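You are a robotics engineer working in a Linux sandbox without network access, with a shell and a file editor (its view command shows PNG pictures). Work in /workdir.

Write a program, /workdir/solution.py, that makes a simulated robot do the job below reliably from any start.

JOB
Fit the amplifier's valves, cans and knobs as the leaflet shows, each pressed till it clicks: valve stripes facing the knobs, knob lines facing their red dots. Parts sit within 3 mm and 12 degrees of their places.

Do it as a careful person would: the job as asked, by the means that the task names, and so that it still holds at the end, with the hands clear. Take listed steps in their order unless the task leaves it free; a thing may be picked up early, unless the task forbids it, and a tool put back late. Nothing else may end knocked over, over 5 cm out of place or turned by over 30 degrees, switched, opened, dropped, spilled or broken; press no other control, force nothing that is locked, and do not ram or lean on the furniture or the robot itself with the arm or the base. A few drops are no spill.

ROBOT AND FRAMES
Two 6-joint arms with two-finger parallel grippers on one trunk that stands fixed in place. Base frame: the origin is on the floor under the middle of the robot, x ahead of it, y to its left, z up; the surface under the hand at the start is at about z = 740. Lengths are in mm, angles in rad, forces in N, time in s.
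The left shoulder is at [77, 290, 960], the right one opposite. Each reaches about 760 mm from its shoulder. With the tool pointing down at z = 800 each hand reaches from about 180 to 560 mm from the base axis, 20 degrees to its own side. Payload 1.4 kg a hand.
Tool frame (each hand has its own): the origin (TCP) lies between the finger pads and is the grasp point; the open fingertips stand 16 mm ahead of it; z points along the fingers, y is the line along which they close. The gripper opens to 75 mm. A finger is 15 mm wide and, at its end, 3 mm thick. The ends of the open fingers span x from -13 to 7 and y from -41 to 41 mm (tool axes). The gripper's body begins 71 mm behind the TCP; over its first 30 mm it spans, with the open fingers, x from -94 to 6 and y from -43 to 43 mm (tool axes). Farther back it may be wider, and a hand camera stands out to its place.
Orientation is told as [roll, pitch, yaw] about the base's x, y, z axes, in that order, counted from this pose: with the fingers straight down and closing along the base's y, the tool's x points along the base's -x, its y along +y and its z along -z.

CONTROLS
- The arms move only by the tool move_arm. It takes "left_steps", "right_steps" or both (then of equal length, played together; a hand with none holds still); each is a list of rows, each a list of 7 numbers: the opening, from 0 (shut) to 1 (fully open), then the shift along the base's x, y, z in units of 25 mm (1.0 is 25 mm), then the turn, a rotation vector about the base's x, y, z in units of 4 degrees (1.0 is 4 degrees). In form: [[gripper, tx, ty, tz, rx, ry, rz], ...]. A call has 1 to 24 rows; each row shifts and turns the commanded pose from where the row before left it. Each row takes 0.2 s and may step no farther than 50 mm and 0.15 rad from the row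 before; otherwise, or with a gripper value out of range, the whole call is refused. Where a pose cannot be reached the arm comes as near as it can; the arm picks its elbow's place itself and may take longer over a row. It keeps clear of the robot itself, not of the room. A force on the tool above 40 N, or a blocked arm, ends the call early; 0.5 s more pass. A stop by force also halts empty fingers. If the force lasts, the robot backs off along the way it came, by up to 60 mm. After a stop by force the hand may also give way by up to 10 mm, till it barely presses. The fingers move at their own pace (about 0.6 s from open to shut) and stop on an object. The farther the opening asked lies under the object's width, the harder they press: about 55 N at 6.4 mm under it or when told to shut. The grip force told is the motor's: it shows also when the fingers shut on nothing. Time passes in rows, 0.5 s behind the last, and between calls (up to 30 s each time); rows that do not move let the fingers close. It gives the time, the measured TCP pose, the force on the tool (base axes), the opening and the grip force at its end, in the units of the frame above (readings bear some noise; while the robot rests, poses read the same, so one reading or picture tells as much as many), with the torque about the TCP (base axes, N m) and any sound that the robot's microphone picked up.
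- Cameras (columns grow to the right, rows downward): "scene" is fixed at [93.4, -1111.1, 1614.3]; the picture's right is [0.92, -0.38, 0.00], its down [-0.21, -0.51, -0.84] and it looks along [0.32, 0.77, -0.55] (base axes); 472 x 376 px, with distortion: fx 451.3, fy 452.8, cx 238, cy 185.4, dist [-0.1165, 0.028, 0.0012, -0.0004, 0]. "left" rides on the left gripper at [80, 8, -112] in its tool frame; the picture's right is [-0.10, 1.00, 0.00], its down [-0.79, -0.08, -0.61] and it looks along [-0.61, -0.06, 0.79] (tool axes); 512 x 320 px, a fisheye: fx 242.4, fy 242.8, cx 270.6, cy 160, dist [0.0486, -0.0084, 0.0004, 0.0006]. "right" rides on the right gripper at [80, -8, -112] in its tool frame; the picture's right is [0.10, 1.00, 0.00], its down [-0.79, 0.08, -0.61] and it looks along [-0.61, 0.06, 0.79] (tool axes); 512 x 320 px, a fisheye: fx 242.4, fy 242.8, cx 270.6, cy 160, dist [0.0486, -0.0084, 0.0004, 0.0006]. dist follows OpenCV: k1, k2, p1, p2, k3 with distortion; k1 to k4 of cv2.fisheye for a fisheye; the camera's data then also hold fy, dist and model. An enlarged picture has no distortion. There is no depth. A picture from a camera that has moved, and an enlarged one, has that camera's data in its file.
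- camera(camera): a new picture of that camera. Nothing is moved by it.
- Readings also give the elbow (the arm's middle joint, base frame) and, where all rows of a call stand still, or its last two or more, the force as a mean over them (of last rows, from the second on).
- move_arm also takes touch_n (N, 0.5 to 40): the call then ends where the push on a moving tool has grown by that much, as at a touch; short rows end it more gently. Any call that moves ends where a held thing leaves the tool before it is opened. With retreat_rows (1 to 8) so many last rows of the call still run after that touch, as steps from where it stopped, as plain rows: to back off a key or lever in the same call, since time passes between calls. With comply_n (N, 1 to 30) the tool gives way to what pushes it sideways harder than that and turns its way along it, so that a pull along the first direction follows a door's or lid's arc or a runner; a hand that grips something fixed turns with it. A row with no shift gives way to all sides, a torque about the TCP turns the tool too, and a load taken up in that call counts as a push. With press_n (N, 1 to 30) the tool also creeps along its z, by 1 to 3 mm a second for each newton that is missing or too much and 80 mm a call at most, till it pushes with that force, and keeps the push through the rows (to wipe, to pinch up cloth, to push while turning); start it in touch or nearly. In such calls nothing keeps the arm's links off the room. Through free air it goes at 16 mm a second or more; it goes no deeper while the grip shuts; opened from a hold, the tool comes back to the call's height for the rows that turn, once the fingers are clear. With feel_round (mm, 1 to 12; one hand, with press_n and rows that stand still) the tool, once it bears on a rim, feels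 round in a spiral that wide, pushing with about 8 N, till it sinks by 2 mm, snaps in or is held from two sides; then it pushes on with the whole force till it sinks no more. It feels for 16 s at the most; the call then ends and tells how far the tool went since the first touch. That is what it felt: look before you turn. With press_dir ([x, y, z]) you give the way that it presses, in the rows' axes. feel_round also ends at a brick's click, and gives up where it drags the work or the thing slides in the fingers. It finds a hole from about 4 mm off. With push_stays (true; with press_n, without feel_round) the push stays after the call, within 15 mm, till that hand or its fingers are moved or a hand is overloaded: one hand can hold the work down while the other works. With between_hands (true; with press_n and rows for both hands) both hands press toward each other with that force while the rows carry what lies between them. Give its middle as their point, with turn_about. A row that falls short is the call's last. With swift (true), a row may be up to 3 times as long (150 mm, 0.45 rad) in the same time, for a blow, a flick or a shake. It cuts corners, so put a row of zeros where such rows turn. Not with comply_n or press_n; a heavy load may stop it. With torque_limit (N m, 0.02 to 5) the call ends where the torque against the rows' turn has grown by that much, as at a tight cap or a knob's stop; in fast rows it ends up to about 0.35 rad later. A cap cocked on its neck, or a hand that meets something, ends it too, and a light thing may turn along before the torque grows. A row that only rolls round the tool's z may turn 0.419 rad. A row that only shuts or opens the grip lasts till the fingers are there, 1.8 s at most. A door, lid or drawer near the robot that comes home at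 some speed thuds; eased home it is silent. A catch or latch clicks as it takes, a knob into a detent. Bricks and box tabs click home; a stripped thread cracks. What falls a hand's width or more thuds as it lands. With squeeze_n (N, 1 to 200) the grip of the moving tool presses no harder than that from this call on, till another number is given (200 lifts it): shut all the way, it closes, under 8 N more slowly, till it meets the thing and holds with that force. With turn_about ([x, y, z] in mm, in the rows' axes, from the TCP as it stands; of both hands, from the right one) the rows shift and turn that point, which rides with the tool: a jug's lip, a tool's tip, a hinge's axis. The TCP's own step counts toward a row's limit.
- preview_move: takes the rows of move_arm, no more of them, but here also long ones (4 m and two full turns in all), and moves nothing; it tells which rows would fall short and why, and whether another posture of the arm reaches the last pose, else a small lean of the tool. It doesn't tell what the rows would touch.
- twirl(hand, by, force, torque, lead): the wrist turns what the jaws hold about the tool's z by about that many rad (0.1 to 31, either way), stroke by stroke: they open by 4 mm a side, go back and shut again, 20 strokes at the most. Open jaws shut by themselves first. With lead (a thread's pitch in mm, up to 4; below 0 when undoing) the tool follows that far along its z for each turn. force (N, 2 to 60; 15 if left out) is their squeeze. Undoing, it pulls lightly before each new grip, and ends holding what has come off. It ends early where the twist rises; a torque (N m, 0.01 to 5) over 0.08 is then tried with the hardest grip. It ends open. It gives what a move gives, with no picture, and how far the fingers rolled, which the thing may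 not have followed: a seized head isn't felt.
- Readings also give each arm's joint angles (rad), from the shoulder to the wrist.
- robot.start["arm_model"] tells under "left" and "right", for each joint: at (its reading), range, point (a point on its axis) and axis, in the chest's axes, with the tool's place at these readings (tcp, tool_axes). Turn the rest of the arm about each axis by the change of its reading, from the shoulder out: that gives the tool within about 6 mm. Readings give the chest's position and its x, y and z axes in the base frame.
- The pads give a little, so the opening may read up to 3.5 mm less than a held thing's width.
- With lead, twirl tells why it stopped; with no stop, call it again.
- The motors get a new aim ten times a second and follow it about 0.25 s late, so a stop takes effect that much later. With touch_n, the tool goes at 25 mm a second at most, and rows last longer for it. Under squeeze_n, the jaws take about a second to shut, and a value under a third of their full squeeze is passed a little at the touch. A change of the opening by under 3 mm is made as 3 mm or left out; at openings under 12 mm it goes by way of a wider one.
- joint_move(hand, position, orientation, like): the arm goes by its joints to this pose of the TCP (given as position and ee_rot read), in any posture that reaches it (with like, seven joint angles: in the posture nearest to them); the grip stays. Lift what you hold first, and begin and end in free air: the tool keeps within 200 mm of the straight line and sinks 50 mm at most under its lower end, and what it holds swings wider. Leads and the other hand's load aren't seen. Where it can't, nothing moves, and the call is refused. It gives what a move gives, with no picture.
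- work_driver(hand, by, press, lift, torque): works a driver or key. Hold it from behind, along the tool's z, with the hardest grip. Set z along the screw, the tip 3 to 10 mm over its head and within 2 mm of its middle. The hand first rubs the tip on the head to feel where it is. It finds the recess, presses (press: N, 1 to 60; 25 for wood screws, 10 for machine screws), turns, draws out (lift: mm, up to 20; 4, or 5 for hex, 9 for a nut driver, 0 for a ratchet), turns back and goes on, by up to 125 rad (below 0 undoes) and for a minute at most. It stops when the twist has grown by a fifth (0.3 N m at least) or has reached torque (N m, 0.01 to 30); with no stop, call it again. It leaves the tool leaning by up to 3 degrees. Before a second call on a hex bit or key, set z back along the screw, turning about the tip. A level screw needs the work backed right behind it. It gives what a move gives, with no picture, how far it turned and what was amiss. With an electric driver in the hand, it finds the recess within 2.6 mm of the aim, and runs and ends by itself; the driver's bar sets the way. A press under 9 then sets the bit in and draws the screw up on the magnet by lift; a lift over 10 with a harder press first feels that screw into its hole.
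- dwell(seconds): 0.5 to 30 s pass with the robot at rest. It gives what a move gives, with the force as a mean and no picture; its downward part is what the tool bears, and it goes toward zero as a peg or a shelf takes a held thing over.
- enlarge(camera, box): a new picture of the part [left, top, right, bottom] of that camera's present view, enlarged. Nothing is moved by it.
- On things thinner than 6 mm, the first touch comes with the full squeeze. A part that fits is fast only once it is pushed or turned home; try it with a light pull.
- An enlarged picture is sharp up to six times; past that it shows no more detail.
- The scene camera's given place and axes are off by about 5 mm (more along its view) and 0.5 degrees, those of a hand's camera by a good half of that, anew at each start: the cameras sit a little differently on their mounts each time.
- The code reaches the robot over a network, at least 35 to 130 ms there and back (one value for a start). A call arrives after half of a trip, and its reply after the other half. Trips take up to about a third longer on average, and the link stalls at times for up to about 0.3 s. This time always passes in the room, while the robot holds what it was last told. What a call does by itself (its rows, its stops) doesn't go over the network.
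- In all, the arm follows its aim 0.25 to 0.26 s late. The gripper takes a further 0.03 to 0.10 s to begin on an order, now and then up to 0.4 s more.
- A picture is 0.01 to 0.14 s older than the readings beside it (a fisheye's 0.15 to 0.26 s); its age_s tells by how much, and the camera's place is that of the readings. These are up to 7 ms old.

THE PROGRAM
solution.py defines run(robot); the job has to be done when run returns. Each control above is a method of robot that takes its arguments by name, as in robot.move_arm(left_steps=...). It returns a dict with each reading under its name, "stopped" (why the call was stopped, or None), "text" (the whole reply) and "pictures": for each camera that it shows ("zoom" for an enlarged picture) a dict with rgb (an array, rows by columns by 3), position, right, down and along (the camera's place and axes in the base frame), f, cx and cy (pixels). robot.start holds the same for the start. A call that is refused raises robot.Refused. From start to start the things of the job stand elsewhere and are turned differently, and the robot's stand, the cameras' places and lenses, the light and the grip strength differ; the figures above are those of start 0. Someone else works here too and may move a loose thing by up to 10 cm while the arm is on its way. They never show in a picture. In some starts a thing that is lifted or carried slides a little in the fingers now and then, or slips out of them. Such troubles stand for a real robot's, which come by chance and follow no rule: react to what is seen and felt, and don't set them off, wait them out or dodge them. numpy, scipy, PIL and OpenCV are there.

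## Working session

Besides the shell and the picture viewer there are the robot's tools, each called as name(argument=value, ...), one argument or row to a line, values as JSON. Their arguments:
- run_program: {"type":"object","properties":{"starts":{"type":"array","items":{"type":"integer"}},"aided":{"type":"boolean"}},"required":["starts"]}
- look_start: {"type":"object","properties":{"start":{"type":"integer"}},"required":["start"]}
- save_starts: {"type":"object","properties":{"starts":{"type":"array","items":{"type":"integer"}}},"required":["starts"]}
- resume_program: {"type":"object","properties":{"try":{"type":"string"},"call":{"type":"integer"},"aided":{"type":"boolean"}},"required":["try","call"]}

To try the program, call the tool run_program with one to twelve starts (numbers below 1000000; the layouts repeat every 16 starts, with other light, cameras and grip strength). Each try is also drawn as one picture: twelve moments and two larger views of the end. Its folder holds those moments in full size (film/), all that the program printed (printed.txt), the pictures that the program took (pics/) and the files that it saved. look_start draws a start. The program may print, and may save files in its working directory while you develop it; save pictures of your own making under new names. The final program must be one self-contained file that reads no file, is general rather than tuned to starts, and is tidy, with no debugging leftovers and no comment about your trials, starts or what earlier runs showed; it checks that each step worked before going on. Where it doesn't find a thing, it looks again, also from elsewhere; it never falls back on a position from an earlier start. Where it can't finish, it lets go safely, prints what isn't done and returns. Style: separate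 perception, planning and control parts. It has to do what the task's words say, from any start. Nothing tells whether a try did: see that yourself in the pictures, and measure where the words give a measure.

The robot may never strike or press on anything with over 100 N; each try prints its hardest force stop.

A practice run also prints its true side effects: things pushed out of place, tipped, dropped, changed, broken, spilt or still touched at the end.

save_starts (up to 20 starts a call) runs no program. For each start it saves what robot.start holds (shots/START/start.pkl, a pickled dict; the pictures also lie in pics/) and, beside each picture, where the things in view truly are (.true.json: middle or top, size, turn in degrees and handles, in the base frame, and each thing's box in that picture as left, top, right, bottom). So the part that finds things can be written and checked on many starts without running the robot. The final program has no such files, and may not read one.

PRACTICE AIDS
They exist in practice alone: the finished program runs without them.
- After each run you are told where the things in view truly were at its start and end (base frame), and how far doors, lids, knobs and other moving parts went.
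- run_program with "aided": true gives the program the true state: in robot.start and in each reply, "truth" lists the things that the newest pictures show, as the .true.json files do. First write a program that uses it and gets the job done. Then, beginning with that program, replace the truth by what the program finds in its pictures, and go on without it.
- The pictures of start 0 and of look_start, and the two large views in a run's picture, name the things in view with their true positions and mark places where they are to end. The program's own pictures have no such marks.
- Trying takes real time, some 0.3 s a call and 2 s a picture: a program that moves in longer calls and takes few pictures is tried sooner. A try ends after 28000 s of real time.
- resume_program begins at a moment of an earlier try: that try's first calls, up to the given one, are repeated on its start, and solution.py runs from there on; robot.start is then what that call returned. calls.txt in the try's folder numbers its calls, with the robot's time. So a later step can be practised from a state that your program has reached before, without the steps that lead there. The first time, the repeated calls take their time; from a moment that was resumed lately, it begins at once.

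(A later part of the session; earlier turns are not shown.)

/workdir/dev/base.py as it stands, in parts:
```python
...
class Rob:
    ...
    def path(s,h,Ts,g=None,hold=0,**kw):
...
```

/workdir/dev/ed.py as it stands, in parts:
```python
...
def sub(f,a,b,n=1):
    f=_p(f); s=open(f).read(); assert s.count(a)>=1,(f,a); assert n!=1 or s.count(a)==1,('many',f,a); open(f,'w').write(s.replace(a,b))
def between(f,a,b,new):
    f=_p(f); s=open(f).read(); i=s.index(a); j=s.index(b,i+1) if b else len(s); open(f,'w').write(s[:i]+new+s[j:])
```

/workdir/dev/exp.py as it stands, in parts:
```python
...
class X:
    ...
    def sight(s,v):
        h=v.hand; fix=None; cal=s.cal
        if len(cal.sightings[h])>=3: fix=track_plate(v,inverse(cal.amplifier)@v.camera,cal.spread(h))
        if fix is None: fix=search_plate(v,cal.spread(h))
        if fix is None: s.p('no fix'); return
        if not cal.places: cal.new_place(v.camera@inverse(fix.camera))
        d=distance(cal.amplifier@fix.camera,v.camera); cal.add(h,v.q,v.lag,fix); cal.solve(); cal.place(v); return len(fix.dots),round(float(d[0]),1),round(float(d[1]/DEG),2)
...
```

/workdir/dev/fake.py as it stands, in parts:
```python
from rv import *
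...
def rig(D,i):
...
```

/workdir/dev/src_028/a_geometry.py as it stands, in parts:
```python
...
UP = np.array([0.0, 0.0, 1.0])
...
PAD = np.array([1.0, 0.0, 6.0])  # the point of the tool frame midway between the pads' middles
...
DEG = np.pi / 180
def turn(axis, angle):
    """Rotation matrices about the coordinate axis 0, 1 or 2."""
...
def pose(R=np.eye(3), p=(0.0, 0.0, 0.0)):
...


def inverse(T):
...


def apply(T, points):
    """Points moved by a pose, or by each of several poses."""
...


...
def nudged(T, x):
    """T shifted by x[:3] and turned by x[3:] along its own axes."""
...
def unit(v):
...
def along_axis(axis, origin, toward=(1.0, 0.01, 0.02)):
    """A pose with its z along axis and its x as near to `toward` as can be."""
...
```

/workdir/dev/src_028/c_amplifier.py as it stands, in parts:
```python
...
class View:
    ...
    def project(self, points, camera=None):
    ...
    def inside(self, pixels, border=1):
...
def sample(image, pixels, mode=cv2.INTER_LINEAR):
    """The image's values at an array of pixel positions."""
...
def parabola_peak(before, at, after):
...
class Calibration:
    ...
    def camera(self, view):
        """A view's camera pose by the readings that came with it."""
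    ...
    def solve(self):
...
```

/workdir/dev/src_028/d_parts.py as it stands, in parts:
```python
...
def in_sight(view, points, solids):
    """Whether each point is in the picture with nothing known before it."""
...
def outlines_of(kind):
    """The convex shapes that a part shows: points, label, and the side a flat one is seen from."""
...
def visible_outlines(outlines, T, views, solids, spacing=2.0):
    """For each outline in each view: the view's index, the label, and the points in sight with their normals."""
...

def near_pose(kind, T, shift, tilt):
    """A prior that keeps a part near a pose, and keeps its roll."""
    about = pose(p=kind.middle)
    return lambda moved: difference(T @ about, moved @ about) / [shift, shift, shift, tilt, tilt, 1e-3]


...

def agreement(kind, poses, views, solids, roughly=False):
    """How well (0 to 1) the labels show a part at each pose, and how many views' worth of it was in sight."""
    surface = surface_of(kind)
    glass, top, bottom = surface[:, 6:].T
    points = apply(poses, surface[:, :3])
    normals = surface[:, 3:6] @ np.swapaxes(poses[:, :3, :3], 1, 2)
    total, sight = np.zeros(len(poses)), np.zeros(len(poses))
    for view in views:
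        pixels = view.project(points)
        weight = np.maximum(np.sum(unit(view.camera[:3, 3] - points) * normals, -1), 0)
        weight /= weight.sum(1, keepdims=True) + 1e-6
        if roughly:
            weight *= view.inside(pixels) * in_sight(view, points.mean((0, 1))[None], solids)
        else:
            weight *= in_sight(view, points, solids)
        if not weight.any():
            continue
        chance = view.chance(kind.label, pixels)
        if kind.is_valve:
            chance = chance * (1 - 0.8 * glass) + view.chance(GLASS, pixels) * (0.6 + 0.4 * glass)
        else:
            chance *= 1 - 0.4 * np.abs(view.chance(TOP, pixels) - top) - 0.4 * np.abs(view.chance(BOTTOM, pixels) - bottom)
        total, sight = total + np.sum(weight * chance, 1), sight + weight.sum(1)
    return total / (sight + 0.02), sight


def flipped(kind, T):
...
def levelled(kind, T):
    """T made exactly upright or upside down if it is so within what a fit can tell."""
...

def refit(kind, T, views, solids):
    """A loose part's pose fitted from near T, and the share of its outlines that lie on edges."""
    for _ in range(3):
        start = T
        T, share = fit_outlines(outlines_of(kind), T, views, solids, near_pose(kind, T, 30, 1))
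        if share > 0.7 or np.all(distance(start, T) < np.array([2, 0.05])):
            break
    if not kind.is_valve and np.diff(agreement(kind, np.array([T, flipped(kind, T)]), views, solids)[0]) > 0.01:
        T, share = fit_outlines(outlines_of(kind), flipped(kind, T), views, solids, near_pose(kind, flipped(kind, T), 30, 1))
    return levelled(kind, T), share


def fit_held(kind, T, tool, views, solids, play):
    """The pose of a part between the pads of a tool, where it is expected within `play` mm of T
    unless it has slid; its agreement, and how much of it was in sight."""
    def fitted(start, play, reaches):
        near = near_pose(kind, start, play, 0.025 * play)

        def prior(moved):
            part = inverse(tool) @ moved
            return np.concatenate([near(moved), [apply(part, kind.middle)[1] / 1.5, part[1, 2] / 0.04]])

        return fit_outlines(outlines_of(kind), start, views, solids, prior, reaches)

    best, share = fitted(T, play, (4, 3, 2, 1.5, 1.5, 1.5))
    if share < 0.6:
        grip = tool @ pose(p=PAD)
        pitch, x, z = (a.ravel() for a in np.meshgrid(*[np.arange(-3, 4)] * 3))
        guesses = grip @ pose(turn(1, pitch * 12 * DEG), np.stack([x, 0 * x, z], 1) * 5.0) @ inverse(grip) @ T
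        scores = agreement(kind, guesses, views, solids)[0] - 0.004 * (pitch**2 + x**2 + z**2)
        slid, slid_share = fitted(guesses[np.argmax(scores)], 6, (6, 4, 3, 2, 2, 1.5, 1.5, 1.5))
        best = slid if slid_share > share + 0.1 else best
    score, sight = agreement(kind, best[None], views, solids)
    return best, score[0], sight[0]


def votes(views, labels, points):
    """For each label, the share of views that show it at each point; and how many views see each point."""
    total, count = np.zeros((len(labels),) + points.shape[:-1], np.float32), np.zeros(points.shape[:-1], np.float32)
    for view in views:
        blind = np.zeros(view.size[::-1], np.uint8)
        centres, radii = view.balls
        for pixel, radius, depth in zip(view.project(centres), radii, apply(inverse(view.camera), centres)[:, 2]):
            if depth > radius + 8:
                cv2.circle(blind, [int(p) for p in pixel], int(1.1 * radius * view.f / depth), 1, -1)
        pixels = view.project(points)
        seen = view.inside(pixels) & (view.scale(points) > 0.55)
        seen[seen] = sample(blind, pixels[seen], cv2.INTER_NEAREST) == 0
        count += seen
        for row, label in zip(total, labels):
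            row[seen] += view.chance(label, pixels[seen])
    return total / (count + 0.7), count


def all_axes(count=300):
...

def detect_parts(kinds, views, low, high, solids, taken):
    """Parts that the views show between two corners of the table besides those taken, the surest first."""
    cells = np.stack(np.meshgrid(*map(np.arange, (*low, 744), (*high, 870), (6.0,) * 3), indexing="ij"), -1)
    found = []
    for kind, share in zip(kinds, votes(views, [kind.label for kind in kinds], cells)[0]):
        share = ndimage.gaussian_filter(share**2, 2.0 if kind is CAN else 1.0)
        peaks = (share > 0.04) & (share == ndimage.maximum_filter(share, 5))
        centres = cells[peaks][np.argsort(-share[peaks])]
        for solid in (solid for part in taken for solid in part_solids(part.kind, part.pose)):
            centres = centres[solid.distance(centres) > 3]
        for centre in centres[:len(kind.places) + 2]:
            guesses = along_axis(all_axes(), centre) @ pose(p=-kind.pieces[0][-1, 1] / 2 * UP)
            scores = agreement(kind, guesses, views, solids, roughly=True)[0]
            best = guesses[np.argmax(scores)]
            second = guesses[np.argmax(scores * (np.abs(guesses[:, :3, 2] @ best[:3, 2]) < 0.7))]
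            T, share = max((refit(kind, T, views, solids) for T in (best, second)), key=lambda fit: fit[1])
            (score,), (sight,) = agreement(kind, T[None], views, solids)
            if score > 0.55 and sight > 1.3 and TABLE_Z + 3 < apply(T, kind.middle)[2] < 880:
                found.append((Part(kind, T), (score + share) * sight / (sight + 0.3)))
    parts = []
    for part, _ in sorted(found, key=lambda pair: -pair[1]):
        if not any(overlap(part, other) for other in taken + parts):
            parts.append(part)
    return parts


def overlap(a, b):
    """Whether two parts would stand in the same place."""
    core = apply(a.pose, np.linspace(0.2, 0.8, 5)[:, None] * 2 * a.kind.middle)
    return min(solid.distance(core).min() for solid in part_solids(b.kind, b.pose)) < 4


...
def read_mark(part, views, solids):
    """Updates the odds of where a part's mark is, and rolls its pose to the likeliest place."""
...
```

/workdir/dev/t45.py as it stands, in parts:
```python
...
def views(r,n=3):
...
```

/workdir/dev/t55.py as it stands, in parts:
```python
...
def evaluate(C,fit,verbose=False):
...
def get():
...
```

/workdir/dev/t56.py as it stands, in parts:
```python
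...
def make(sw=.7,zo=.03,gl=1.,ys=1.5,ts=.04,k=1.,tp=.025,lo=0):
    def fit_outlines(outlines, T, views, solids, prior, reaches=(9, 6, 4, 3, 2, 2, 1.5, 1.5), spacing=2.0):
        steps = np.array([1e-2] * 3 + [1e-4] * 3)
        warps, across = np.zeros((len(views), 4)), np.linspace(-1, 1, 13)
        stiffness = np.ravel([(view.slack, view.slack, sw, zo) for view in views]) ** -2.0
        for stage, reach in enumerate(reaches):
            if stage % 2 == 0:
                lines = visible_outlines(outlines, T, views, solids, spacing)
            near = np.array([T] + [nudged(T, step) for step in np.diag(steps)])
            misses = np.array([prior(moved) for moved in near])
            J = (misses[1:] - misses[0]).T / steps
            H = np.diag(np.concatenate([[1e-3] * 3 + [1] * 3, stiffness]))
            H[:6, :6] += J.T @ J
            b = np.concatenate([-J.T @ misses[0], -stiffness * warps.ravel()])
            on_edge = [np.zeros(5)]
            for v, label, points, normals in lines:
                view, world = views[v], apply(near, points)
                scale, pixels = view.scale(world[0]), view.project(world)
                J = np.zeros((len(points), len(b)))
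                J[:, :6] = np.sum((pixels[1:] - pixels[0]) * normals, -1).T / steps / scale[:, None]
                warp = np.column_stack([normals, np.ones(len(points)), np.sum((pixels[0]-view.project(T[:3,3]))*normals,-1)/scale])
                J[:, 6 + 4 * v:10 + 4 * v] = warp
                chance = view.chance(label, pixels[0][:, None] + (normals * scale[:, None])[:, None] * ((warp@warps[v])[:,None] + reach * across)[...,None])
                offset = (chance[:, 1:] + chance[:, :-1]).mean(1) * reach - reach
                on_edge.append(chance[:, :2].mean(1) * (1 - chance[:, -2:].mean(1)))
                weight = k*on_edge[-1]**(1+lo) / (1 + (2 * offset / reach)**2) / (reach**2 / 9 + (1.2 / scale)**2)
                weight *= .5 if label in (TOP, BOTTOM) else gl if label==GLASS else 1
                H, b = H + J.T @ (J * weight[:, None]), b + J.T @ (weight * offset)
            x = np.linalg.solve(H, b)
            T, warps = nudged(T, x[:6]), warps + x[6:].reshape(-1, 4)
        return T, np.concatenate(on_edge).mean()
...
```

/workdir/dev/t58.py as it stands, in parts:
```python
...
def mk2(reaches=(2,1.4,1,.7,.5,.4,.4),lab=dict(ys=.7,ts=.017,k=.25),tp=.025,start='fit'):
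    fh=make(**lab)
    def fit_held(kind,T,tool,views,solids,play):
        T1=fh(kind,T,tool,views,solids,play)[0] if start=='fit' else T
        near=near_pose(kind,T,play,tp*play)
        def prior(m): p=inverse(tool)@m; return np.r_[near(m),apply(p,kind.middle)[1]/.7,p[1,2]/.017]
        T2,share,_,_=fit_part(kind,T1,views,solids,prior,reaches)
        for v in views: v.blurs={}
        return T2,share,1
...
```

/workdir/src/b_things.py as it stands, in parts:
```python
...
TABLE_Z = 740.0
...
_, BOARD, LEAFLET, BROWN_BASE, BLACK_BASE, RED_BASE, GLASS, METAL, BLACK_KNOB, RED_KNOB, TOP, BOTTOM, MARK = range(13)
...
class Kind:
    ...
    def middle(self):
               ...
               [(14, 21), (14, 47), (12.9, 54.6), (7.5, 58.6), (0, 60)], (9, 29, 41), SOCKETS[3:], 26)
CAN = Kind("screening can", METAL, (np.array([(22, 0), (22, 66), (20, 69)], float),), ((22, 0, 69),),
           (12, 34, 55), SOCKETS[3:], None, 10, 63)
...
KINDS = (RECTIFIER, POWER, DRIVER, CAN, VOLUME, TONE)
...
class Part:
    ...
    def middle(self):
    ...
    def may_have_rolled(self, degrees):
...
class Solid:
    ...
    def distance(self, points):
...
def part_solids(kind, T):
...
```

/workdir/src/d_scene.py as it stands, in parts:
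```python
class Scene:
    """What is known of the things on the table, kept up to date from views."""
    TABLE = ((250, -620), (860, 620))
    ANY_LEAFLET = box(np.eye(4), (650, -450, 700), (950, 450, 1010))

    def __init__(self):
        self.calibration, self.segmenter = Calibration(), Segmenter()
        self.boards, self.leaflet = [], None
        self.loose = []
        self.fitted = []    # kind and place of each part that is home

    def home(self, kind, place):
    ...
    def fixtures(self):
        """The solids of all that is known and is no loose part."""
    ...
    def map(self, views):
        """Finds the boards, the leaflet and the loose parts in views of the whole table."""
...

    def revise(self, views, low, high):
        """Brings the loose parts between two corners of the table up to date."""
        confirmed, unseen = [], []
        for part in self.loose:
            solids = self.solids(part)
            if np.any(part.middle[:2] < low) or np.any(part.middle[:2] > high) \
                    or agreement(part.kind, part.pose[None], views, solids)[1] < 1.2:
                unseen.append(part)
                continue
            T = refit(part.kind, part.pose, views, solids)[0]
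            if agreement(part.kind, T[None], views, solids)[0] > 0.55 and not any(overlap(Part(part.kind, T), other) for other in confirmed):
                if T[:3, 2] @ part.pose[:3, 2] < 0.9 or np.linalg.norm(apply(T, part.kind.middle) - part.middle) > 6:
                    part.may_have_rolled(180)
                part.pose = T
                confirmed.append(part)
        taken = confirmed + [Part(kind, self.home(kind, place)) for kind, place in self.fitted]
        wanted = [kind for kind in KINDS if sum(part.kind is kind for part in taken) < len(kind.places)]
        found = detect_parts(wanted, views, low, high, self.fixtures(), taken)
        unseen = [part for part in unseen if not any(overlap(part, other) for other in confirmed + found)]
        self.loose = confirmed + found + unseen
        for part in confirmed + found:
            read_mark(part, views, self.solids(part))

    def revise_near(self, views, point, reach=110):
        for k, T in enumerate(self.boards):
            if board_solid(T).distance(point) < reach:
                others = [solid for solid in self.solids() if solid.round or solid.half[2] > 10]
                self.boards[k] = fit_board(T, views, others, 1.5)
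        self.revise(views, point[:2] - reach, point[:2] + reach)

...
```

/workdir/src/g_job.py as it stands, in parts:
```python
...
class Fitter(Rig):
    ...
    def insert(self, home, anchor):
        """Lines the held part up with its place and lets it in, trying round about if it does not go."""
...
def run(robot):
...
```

```bash
cd /workdir/dev; cat ed.py
python - <<'E'
from ed import *
sub('b_things','(22, 66), (20, 69)]','(22, 66), (20.4, 69)]')
between('d_parts','def fit_outlines(','def near_pose(','''def label_edges(view, label, points, pixels, normals, scale, reach):
    """How far (mm) outside each outline point its label ends, the weight of that, and whether it ends near."""
    across = np.linspace(-1, 1, 13)[:, None] * reach
    chance = view.chance(label, pixels[:, None] + (normals * scale[:, None])[:, None] * across)
    offset = (chance[:, 1:] + chance[:, :-1]).mean(1) * reach - reach
    found = chance[:, :2].mean(1) * (1 - chance[:, -2:].mean(1))
    return offset, found / (1 + (2 * offset / reach)**2) / (reach**2 / 9 + (1.2 / scale)**2), found


def picture_edges(kind, view, label, points, pixels, normals, scale, reach):
    """Like label_edges, from the steps of colour in the picture itself. A valve's waist is left out,
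    as the glass bends it."""
    scale = scale.mean()
    step = max(reach * scale / 4, 0.6)
    across, beside = np.arange(-11, 12) * step, np.arange(-2, 3) * scale * 0.45
    grid = pixels[:, None, None] + normals[:, None, None] * across[:, None, None] \\
        + (normals[:, ::-1] * [-1, 1])[:, None, None] * beside[:, None]
    profile = sample(cv2.GaussianBlur(np.float32(view.rgb), (0, 0), max(0.8, 0.6 * step)), grid).mean(2)
    profile /= profile.mean(1, keepdims=True) + 12
    slope = np.linalg.norm(profile[:, 2:] - profile[:, :-2], axis=-1)
    before, at, after = slope[:, :-2], slope[:, 1:-1], slope[:, 2:]
    peak = (at >= before) & (at > after)
    offsets = (across[2:-2] + step * parabola_peak(before, at, after) * peak) / scale
    weights = peak * at**2 / (at**2 + 0.15**2) * np.exp(-0.5 * (offsets / reach)**2)
    total = weights.sum(1)
    waist = kind.is_valve & (np.abs(points[:, 2] - kind.pieces[0][-1, 1] - 2) < 2.5)
    weight = total / (total + 0.15) * ~waist / (4 * reach**2)
    return np.sum(weights * offsets, 1) / (total + 1e-9), weight, weights.max(1)


def fit_outlines(outlines, T, views, solids, prior, reaches=(9, 6, 4, 3, 2, 2, 1.5, 1.5), spacing=2.0, edges=label_edges):
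    """The pose near T at which a thing's outlines lie best on edges, and the share that do.

    prior(T) gives weighted misses of what else is known about the pose. In each view the
    outlines may shift by about its slack, and swell a little.
    """
    steps = np.array([1e-2] * 3 + [1e-4] * 3)
    warps = np.zeros((len(views), 3))
    stiffness = np.ravel([(view.slack, view.slack, 0.3) for view in views]) ** -2.0
    for stage, reach in enumerate(reaches):
        if stage % 2 == 0:
            lines = visible_outlines(outlines, T, views, solids, spacing)
        near = np.array([T] + [nudged(T, step) for step in np.diag(steps)])
        misses = np.array([prior(moved) for moved in near])
        J = (misses[1:] - misses[0]).T / steps
        H = np.diag(np.concatenate([[1e-3] * 3 + [1] * 3, stiffness]))
        H[:6, :6] += J.T @ J
        b = np.concatenate([-J.T @ misses[0], -stiffness * warps.ravel()])
        on_edge = [np.zeros(5)]
        for v, label, points, normals in lines:
            view, world = views[v], apply(near, points)
            scale, pixels = view.scale(world[0]), view.project(world)
            warped = pixels[0] + (warps[v, :2] + warps[v, 2] * normals) * scale[:, None]
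            offset, weight, found = edges(view, label, points, warped, normals, scale, reach)
            weight /= 2 if label in (GLASS, TOP, BOTTOM) else 1
            J = np.zeros((len(points), len(b)))
            J[:, :6] = np.sum((pixels[1:] - pixels[0]) * normals, -1).T / steps / scale[:, None]
            J[:, 6 + 3 * v:9 + 3 * v] = np.column_stack([normals, np.ones(len(points))])
            H, b = H + J.T @ (J * weight[:, None]), b + J.T @ (weight * offset)
            on_edge.append(found)
        x = np.linalg.solve(H, b)
        T, warps = nudged(T, x[:6]), warps + x[6:].reshape(-1, 3)
    return T, np.concatenate(on_edge).mean()


''')
between('d_parts','def fit_held(','def votes(','''def fit_held(kind, T, tool, views, solids, play):
    """The pose of a part between the pads of a tool, where it is expected within `play` mm of T
    unless it has slid; its agreement, and how much of it was in sight."""
    def fitted(start, play, reaches):
        near = near_pose(kind, start, play, 0.03 * play)

        def prior(moved):
            part = inverse(tool) @ moved
            return np.concatenate([near(moved), [apply(part, kind.middle)[1] / 0.7, part[1, 2] / 0.017]])

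        rough, share = fit_outlines(outlines_of(kind), start, views, solids, prior, reaches)
        fine = fit_outlines(outlines_of(kind), rough, views, solids, prior, (2, 1.4, 1, 0.7, 0.5, 0.4),
                            edges=functools.partial(picture_edges, kind))[0]
        (score,), (sight,) = agreement(kind, fine[None], views, solids)
        return score + share, fine, score, sight

    best = fitted(T, play, (4, 3, 2, 1.5, 1.5))
    if best[0] < 1.4:
        guesses, far = slid_poses(kind, T, tool)
        scores = agreement(kind, guesses, views, solids)[0] - 0.1 * np.tanh(far / 25)
        slid = fitted(guesses[np.argmax(scores)], 6, (6, 4, 3, 2, 2, 1.5, 1.5, 1.5))
        best = slid if slid[0] > best[0] + 0.15 else best
    return best[1:]


def slid_poses(kind, T, tool):
    """The poses that a part may have slid to between the pads, and how far (mm) each is from T."""
    pitch, height, off = (a.ravel() for a in np.meshgrid(
        np.arange(0, 360, 12) * DEG, np.arange(2, kind.top, 6), np.arange(-10, 11, 5)))
    held = inverse(tool) @ T
    upright = pose(turn(1, -np.arctan2(held[0, 2], held[2, 2])) @ held[:3, :3])
    guesses = tool @ pose(turn(1, pitch), PAD) @ pose(p=np.stack([off, 0 * off, -height], 1)) @ upright
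    shift, angle = distance(T @ pose(p=kind.middle), guesses @ pose(p=kind.middle))
    return guesses, shift + 25 * angle


''')
E
python - <<'E'
import sys; sys.argv=['x']
from t55 import *
C=get()
def angle(c): return np.arccos(min(1,abs(np.prod([unit(v.camera[:3,3]-c['T'][:3,3]) for v in c['views']],0).sum())))/DEG
t=time.time(); evaluate([c for c in C if angle(c)>38],fit_held,True); print(time.time()-t)
E
```

```text
def _p(f): return f if '/' in f else '/workdir/src/'+f+'.py'
def sub(f,a,b,n=1):
    f=_p(f); s=open(f).read(); assert s.count(a)>=1,(f,a); assert n!=1 or s.count(a)==1,('many',f,a); open(f,'w').write(s.replace(a,b))
def between(f,a,b,new):
    f=_p(f); s=open(f).read(); i=s.index(a); j=s.index(b,i+1) if b else len(s); open(f,'w').write(s[:i]+new+s[j:])
('64', 33) rectifier valve [ 0.7 -1.1 -1.4] 1.1 4 0.81 [8, 21] 76
('64', 35) rectifier valve [ 0.7 -1.1 -0.7] 4.1 6 0.76 [6, 21] 74
('65', 57) rectifier valve [ 0.9 -0.2 -0.2] 2.8 1 0.84 [6, 18] 44
('65', 59) rectifier valve [1.4 0.6 0.3] 1.3 1 0.86 [8, 18] 42
('65', 208) screening can [ 0.9 -1.7 -1.1] 0.7 1 0.8 [0, 15] 56
('66', 82) power valve [ 1.3 -0.7 -0.2] 0.5 1 0.84 [11, 14] 41
('68', 172) screening can [-0.1  1.2  0.2] 1.0 3 0.92 [5, 14] 62
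('68', 210) tone knob [ 0.7  0.1 -0.5] 1.2 3 0.8 [9, 12] 76
('68', 227) tone knob [ 0.1  0.  -0.5] 1.3 3 0.89 [10, 11] 43
('69', 102) driver valve [0.2 0.5 0. ] 0.2 2 0.93 [17, 30] 90
('72', 223) tone knob [ 0.2 -1.8 -2.5] 0.9 5 0.87 [5, 9] 41
('75', 142) screening can [-1.2  1.4 -1.1] 4.0 4 0.49 [0, 12] 68
('75', 202) tone knob [-0.3  0.1 -0.5] 2.1 5 0.84 [8, 10] 88
  rect n18 xy [0.64 0.72 1.31] z [0.3 0.8] [0.4 0.1 0.1] tilt [0.3 1.8] score [0.79 0.88]
  driv n38 xy [0.52 0.68 0.76] z [0.3 0.7] [0.2 0.1 0.3] tilt [0.5 1. ] score [0.9  0.93]
  scre n37 xy [0.52 0.76 1.07] z [0.4 0.8] [ 0.1  0.  -0.2] tilt [0.3 0.6] score [0.56 0.81]
  powe n27 xy [0.48 0.86 1.13] z [0.3 1. ] [-0.1 -0.   0.3] tilt [0.5 0.8] score [0.76 0.85]
  volu n4 xy [0.29 0.3  0.33] z [0.1 0.4] [0.1 0.1 0. ] tilt [0.2 0.3] score [0.89 0.95]
  tone n16 xy [0.47 0.66 0.72] z [0.5 0.9] [ 0.1  0.1 -0.5] tilt [1.1 2.3] score [0.76 0.87]
202.61654448509216
```

```bash
cd /workdir/dev; tail -1 net5.log; cat > /tmp/p.py <<'E'
import sys; sys.argv=['x']; sys.path.insert(0,'/workdir/dev')
from t55 import *
import cProfile,pstats
C=get()[::8]
cProfile.run('evaluate(C,fit_held)','/tmp/prof'); pstats.Stats('/tmp/prof').sort_stats('cumtime').print_stats(16)
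E
python /tmp/p.py | cut -c1-130 | tail -26
```

```text
6500 1507 [0.5117 0.0191 0.0127 0.0065]
Mon Dec 28 22:50:23 2026    /tmp/prof

         1469774 function calls (1469702 primitive calls) in 37.069 seconds

   Ordered by: cumulative time
   List reduced from 283 to 16 due to restriction <16>

   ncalls  tottime  percall  cumtime  percall filename:lineno(function)
        1    0.000    0.000   37.069   37.069 {built-in method builtins.exec}
        1    0.000    0.000   37.068   37.068 <string>:1(<module>)
        1    0.001    0.001   37.068   37.068 /workdir/dev/t55.py:26(evaluate)
       24    0.001    0.000   37.061    1.544 /workdir/src/d_parts.py:269(fit_held)
      964    0.094    0.000   34.271    0.036 /workdir/src/d_parts.py:73(in_sight)
       46    0.097    0.002   34.185    0.743 /workdir/src/d_parts.py:218(agreement)
      964    5.623    0.006   33.883    0.035 /workdir/src/d_parts.py:52(hidden)
    16228   14.538    0.001   19.255    0.001 /workdir/src/d_parts.py:58(passes)
     1581    3.420    0.002    7.213    0.005 /workdir/src/b_things.py:105(distance)
    98080    6.262    0.000    6.262    0.000 {method 'reduce' of 'numpy.ufunc' objects}
       35    0.001    0.000    2.962    0.085 /workdir/src/d_parts.py:272(fitted)
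       70    0.074    0.001    2.849    0.041 /workdir/src/d_parts.py:157(fit_outlines)
```

```bash
cd /workdir/dev; python - <<'E'
from ed import *
sub('d_parts','''def agreement(kind, poses, views, solids, roughly=False):
    """How well (0 to 1) the labels show a part at each pose, and how many views' worth of it was in sight."""''','''def agreement(kind, poses, views, solids, grain=1.0):
    """How well (0 to 1) the labels show a part at each pose, and how many views' worth of it was in sight.
    What is hidden is judged on a lattice of `grain` mm."""''')
sub('d_parts','''    total, sight = np.zeros(len(poses)), np.zeros(len(poses))
''','''    cells = np.rint((points - points.mean((0, 1))) / grain).reshape(-1, 3)
    _, first, cell = np.unique(cells @ [1, 1e3, 1e6], return_index=True, return_inverse=True)
    probes = points.mean((0, 1)) + grain * cells[first]
    total, sight = np.zeros(len(poses)), np.zeros(len(poses))
''')
sub('d_parts','''        pixels = view.project(points)
        weight = np.maximum(np.sum(unit(view.camera[:3, 3] - points) * normals, -1), 0)
        weight /= weight.sum(1, keepdims=True) + 1e-6
        if roughly:
            weight *= view.inside(pixels) * in_sight(view, points.mean((0, 1))[None], solids)
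        else:
            weight *= in_sight(view, points, solids)
        if not weight.any():
            continue
''','''        seen = in_sight(view, probes, solids)
        if not seen.any():
            continue
        pixels = view.project(points)
        weight = np.maximum(np.sum(unit(view.camera[:3, 3] - points) * normals, -1), 0)
        weight *= view.inside(pixels) * seen[cell].reshape(weight.shape) / (weight.sum(1, keepdims=True) + 1e-6)
''')
sub('d_parts','scores = agreement(kind, guesses, views, solids, roughly=True)[0]','scores = agreement(kind, guesses, views, solids, 200)[0]')
sub('d_parts','scores = agreement(kind, guesses, views, solids)[0] - 0.1','scores = agreement(kind, guesses, views, solids, 4)[0] - 0.1')
sub('d_parts','if best[0] < 1.4:','if best[0] < 1.3:')

between('d_parts','def detect_parts(','def overlap(','''def detect_parts(kinds, views, low, high, solids, taken):
    """Parts that the views may show between two corners of the table besides those taken, each with its merit."""
    cells = np.stack(np.meshgrid(*map(np.arange, (*low, 744), (*high, 870), (6.0,) * 3), indexing="ij"), -1)
    found = []
    for kind, share in zip(kinds, votes(views, [kind.label for kind in kinds], cells)[0]):
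        share = ndimage.gaussian_filter(share**2, 2.0 if kind is CAN else 1.0)
        peaks = (share > 0.04) & (share == ndimage.maximum_filter(share, 5))
        centres = cells[peaks][np.argsort(-share[peaks])]
        for solid in (solid for part in taken for solid in part_solids(part.kind, part.pose)):
            centres = centres[solid.distance(centres) > 3]
        for centre in centres[:len(kind.places) + 2]:
            guesses = along_axis(all_axes(), centre) @ pose(p=-kind.pieces[0][-1, 1] / 2 * UP)
            scores = agreement(kind, guesses, views, solids, 200)[0]
            best = guesses[np.argmax(scores)]
            second = guesses[np.argmax(scores * (np.abs(guesses[:, :3, 2] @ best[:3, 2]) < 0.7))]
            fits = [refit(kind, T, views, solids) for T in (best, second)]
            found += [(Part(kind, T), merit) for T, merit in fits]
    return found


''')
between('d_parts','def refit(','def fit_held(','''def refit(kind, T, views, solids):
    """A loose part's pose fitted from near T, and its merit: up to 2, and 0 if the part is not there."""
    for _ in range(3):
        start = T
        T, share = fit_outlines(outlines_of(kind), T, views, solids, near_pose(kind, T, 30, 1))
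        if share > 0.7 or np.all(distance(start, T) < np.array([2, 0.05])):
            break
    if not kind.is_valve and np.diff(agreement(kind, np.array([T, flipped(kind, T)]), views, solids)[0]) > 0.01:
        T, share = fit_outlines(outlines_of(kind), flipped(kind, T), views, solids, near_pose(kind, flipped(kind, T), 30, 1))
    T = levelled(kind, T)
    (score,), (sight,) = agreement(kind, T[None], views, solids)
    there = score > 0.55 and sight > 1.1 and TABLE_Z + 3 < apply(T, kind.middle)[2] < 880
    return T, there * (score + share) * min(1, 0.7 + sight / 6)


''')
between('d_scene','    def revise(self','    def revise_near(','''    def revise(self, views, low, high):
        """Brings the loose parts between two corners of the table up to date."""
        unseen, known = [], []
        for part in self.loose:
            solids = self.solids(part)
            if np.any(part.middle[:2] < low) or np.any(part.middle[:2] > high) \\
                    or agreement(part.kind, part.pose[None], views, solids)[1] < 1.2:
                unseen.append(part)
                continue
            T, merit = refit(part.kind, part.pose, views, solids)
            if T[:3, 2] @ part.pose[:3, 2] < 0.9 or np.linalg.norm(apply(T, part.kind.middle) - part.middle) > 6:
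                part.may_have_rolled(180)
            known.append((part, T, merit))
        for part, T, _ in known:
            part.pose = T
        fitted = [Part(kind, self.home(kind, place)) for kind, place in self.fitted]
        taken = fitted + [part for part, _, merit in known if merit > self.SURE]
        wanted = [kind for kind in KINDS if sum(part.kind is kind for part in taken) < len(kind.places)]
        candidates = [(part, 1.08 * merit) for part, _, merit in known] + detect_parts(wanted, views, low, high, self.fixtures(), taken)
        seen = []
        for part, merit in sorted(candidates, key=lambda pair: -pair[1]):
            if merit > 0 and not any(overlap(part, other) for other in fitted + seen):
                seen.append(part)
        self.loose = seen + [part for part in unseen if not any(overlap(part, other) for other in seen)]
        for part in seen:
            read_mark(part, views, self.solids(part))

''')
sub('d_scene','''    ANY_LEAFLET =''','''    SURE = 1.55     # a part that is found again with this merit is not searched for
    ANY_LEAFLET =''')
E
cat t49.py
```

```text
"""survey detection offline: python t49.py runs..."""
from rv import *
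LAY=pickle.load(open('/workdir/dev/layouts.pkl','rb')); AMPS=pickle.load(open('/workdir/dev/amps.pkl','rb'))
for run in sys.argv[1:]:
    D=load(run); S=Scene(); cal=S.calibration; cal.terms,cal.places=D['cal']; V=[]; t=time.time()
    for d in D['views']:
        if d['tag'] not in('find_amplifier','scan'): break
        v=mk(d); v.slack=1.5; v.move_to(cal.camera(v)); V.append(v)
    S.map(V); L=LAY[int(run.split('start')[1])%16]; W=cal.amplifier@inverse(L['amp']); ps=[Part(KN[n],W@T) for n,T,*_ in L['parts']]
    print(run,len(V),'leaf',None if S.leaflet is None else difference(W@L['leaf'],S.leaflet)[[0,1,5]]*[1,1,57],'boards',[float(min(np.linalg.norm((W@b)[:3,3]-x[:3,3]) for b in L['boards']).round(1)) for x in S.boards],
      'MISSED',[(p.kind.name,p.middle.round()) for p in ps if not any(q.kind is p.kind and np.linalg.norm(q.middle-p.middle)<15 for q in S.loose)],'FALSE',[(p.kind.name,p.middle.round()) for p in S.loose if not any(q.kind is p.kind and np.linalg.norm(q.middle-p.middle)<15 for q in ps)],round(time.time()-t))
```

```bash
cd /workdir; tail -3 dev/net5.log; wc -l src/*; df -h /workdir | tail -1
```

```text
6000 1341 [0.5134 0.0196 0.0132 0.0057]
6500 1507 [0.5117 0.0191 0.0127 0.0065]
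7000 1649 [0.5057 0.0197 0.0113 0.0055]
    16 src/0_head.py
   164 src/a_geometry.py
   149 src/b_things.py
   299 src/c_amplifier.py
   442 src/d_parts.py
   129 src/d_scene.py
   535 src/e_planning.py
   156 src/f_control.py
   537 src/g_job.py
   552 src/z_weights.py
  2979 total
/dev/vda        252G  5.3G   76G   7% /
```

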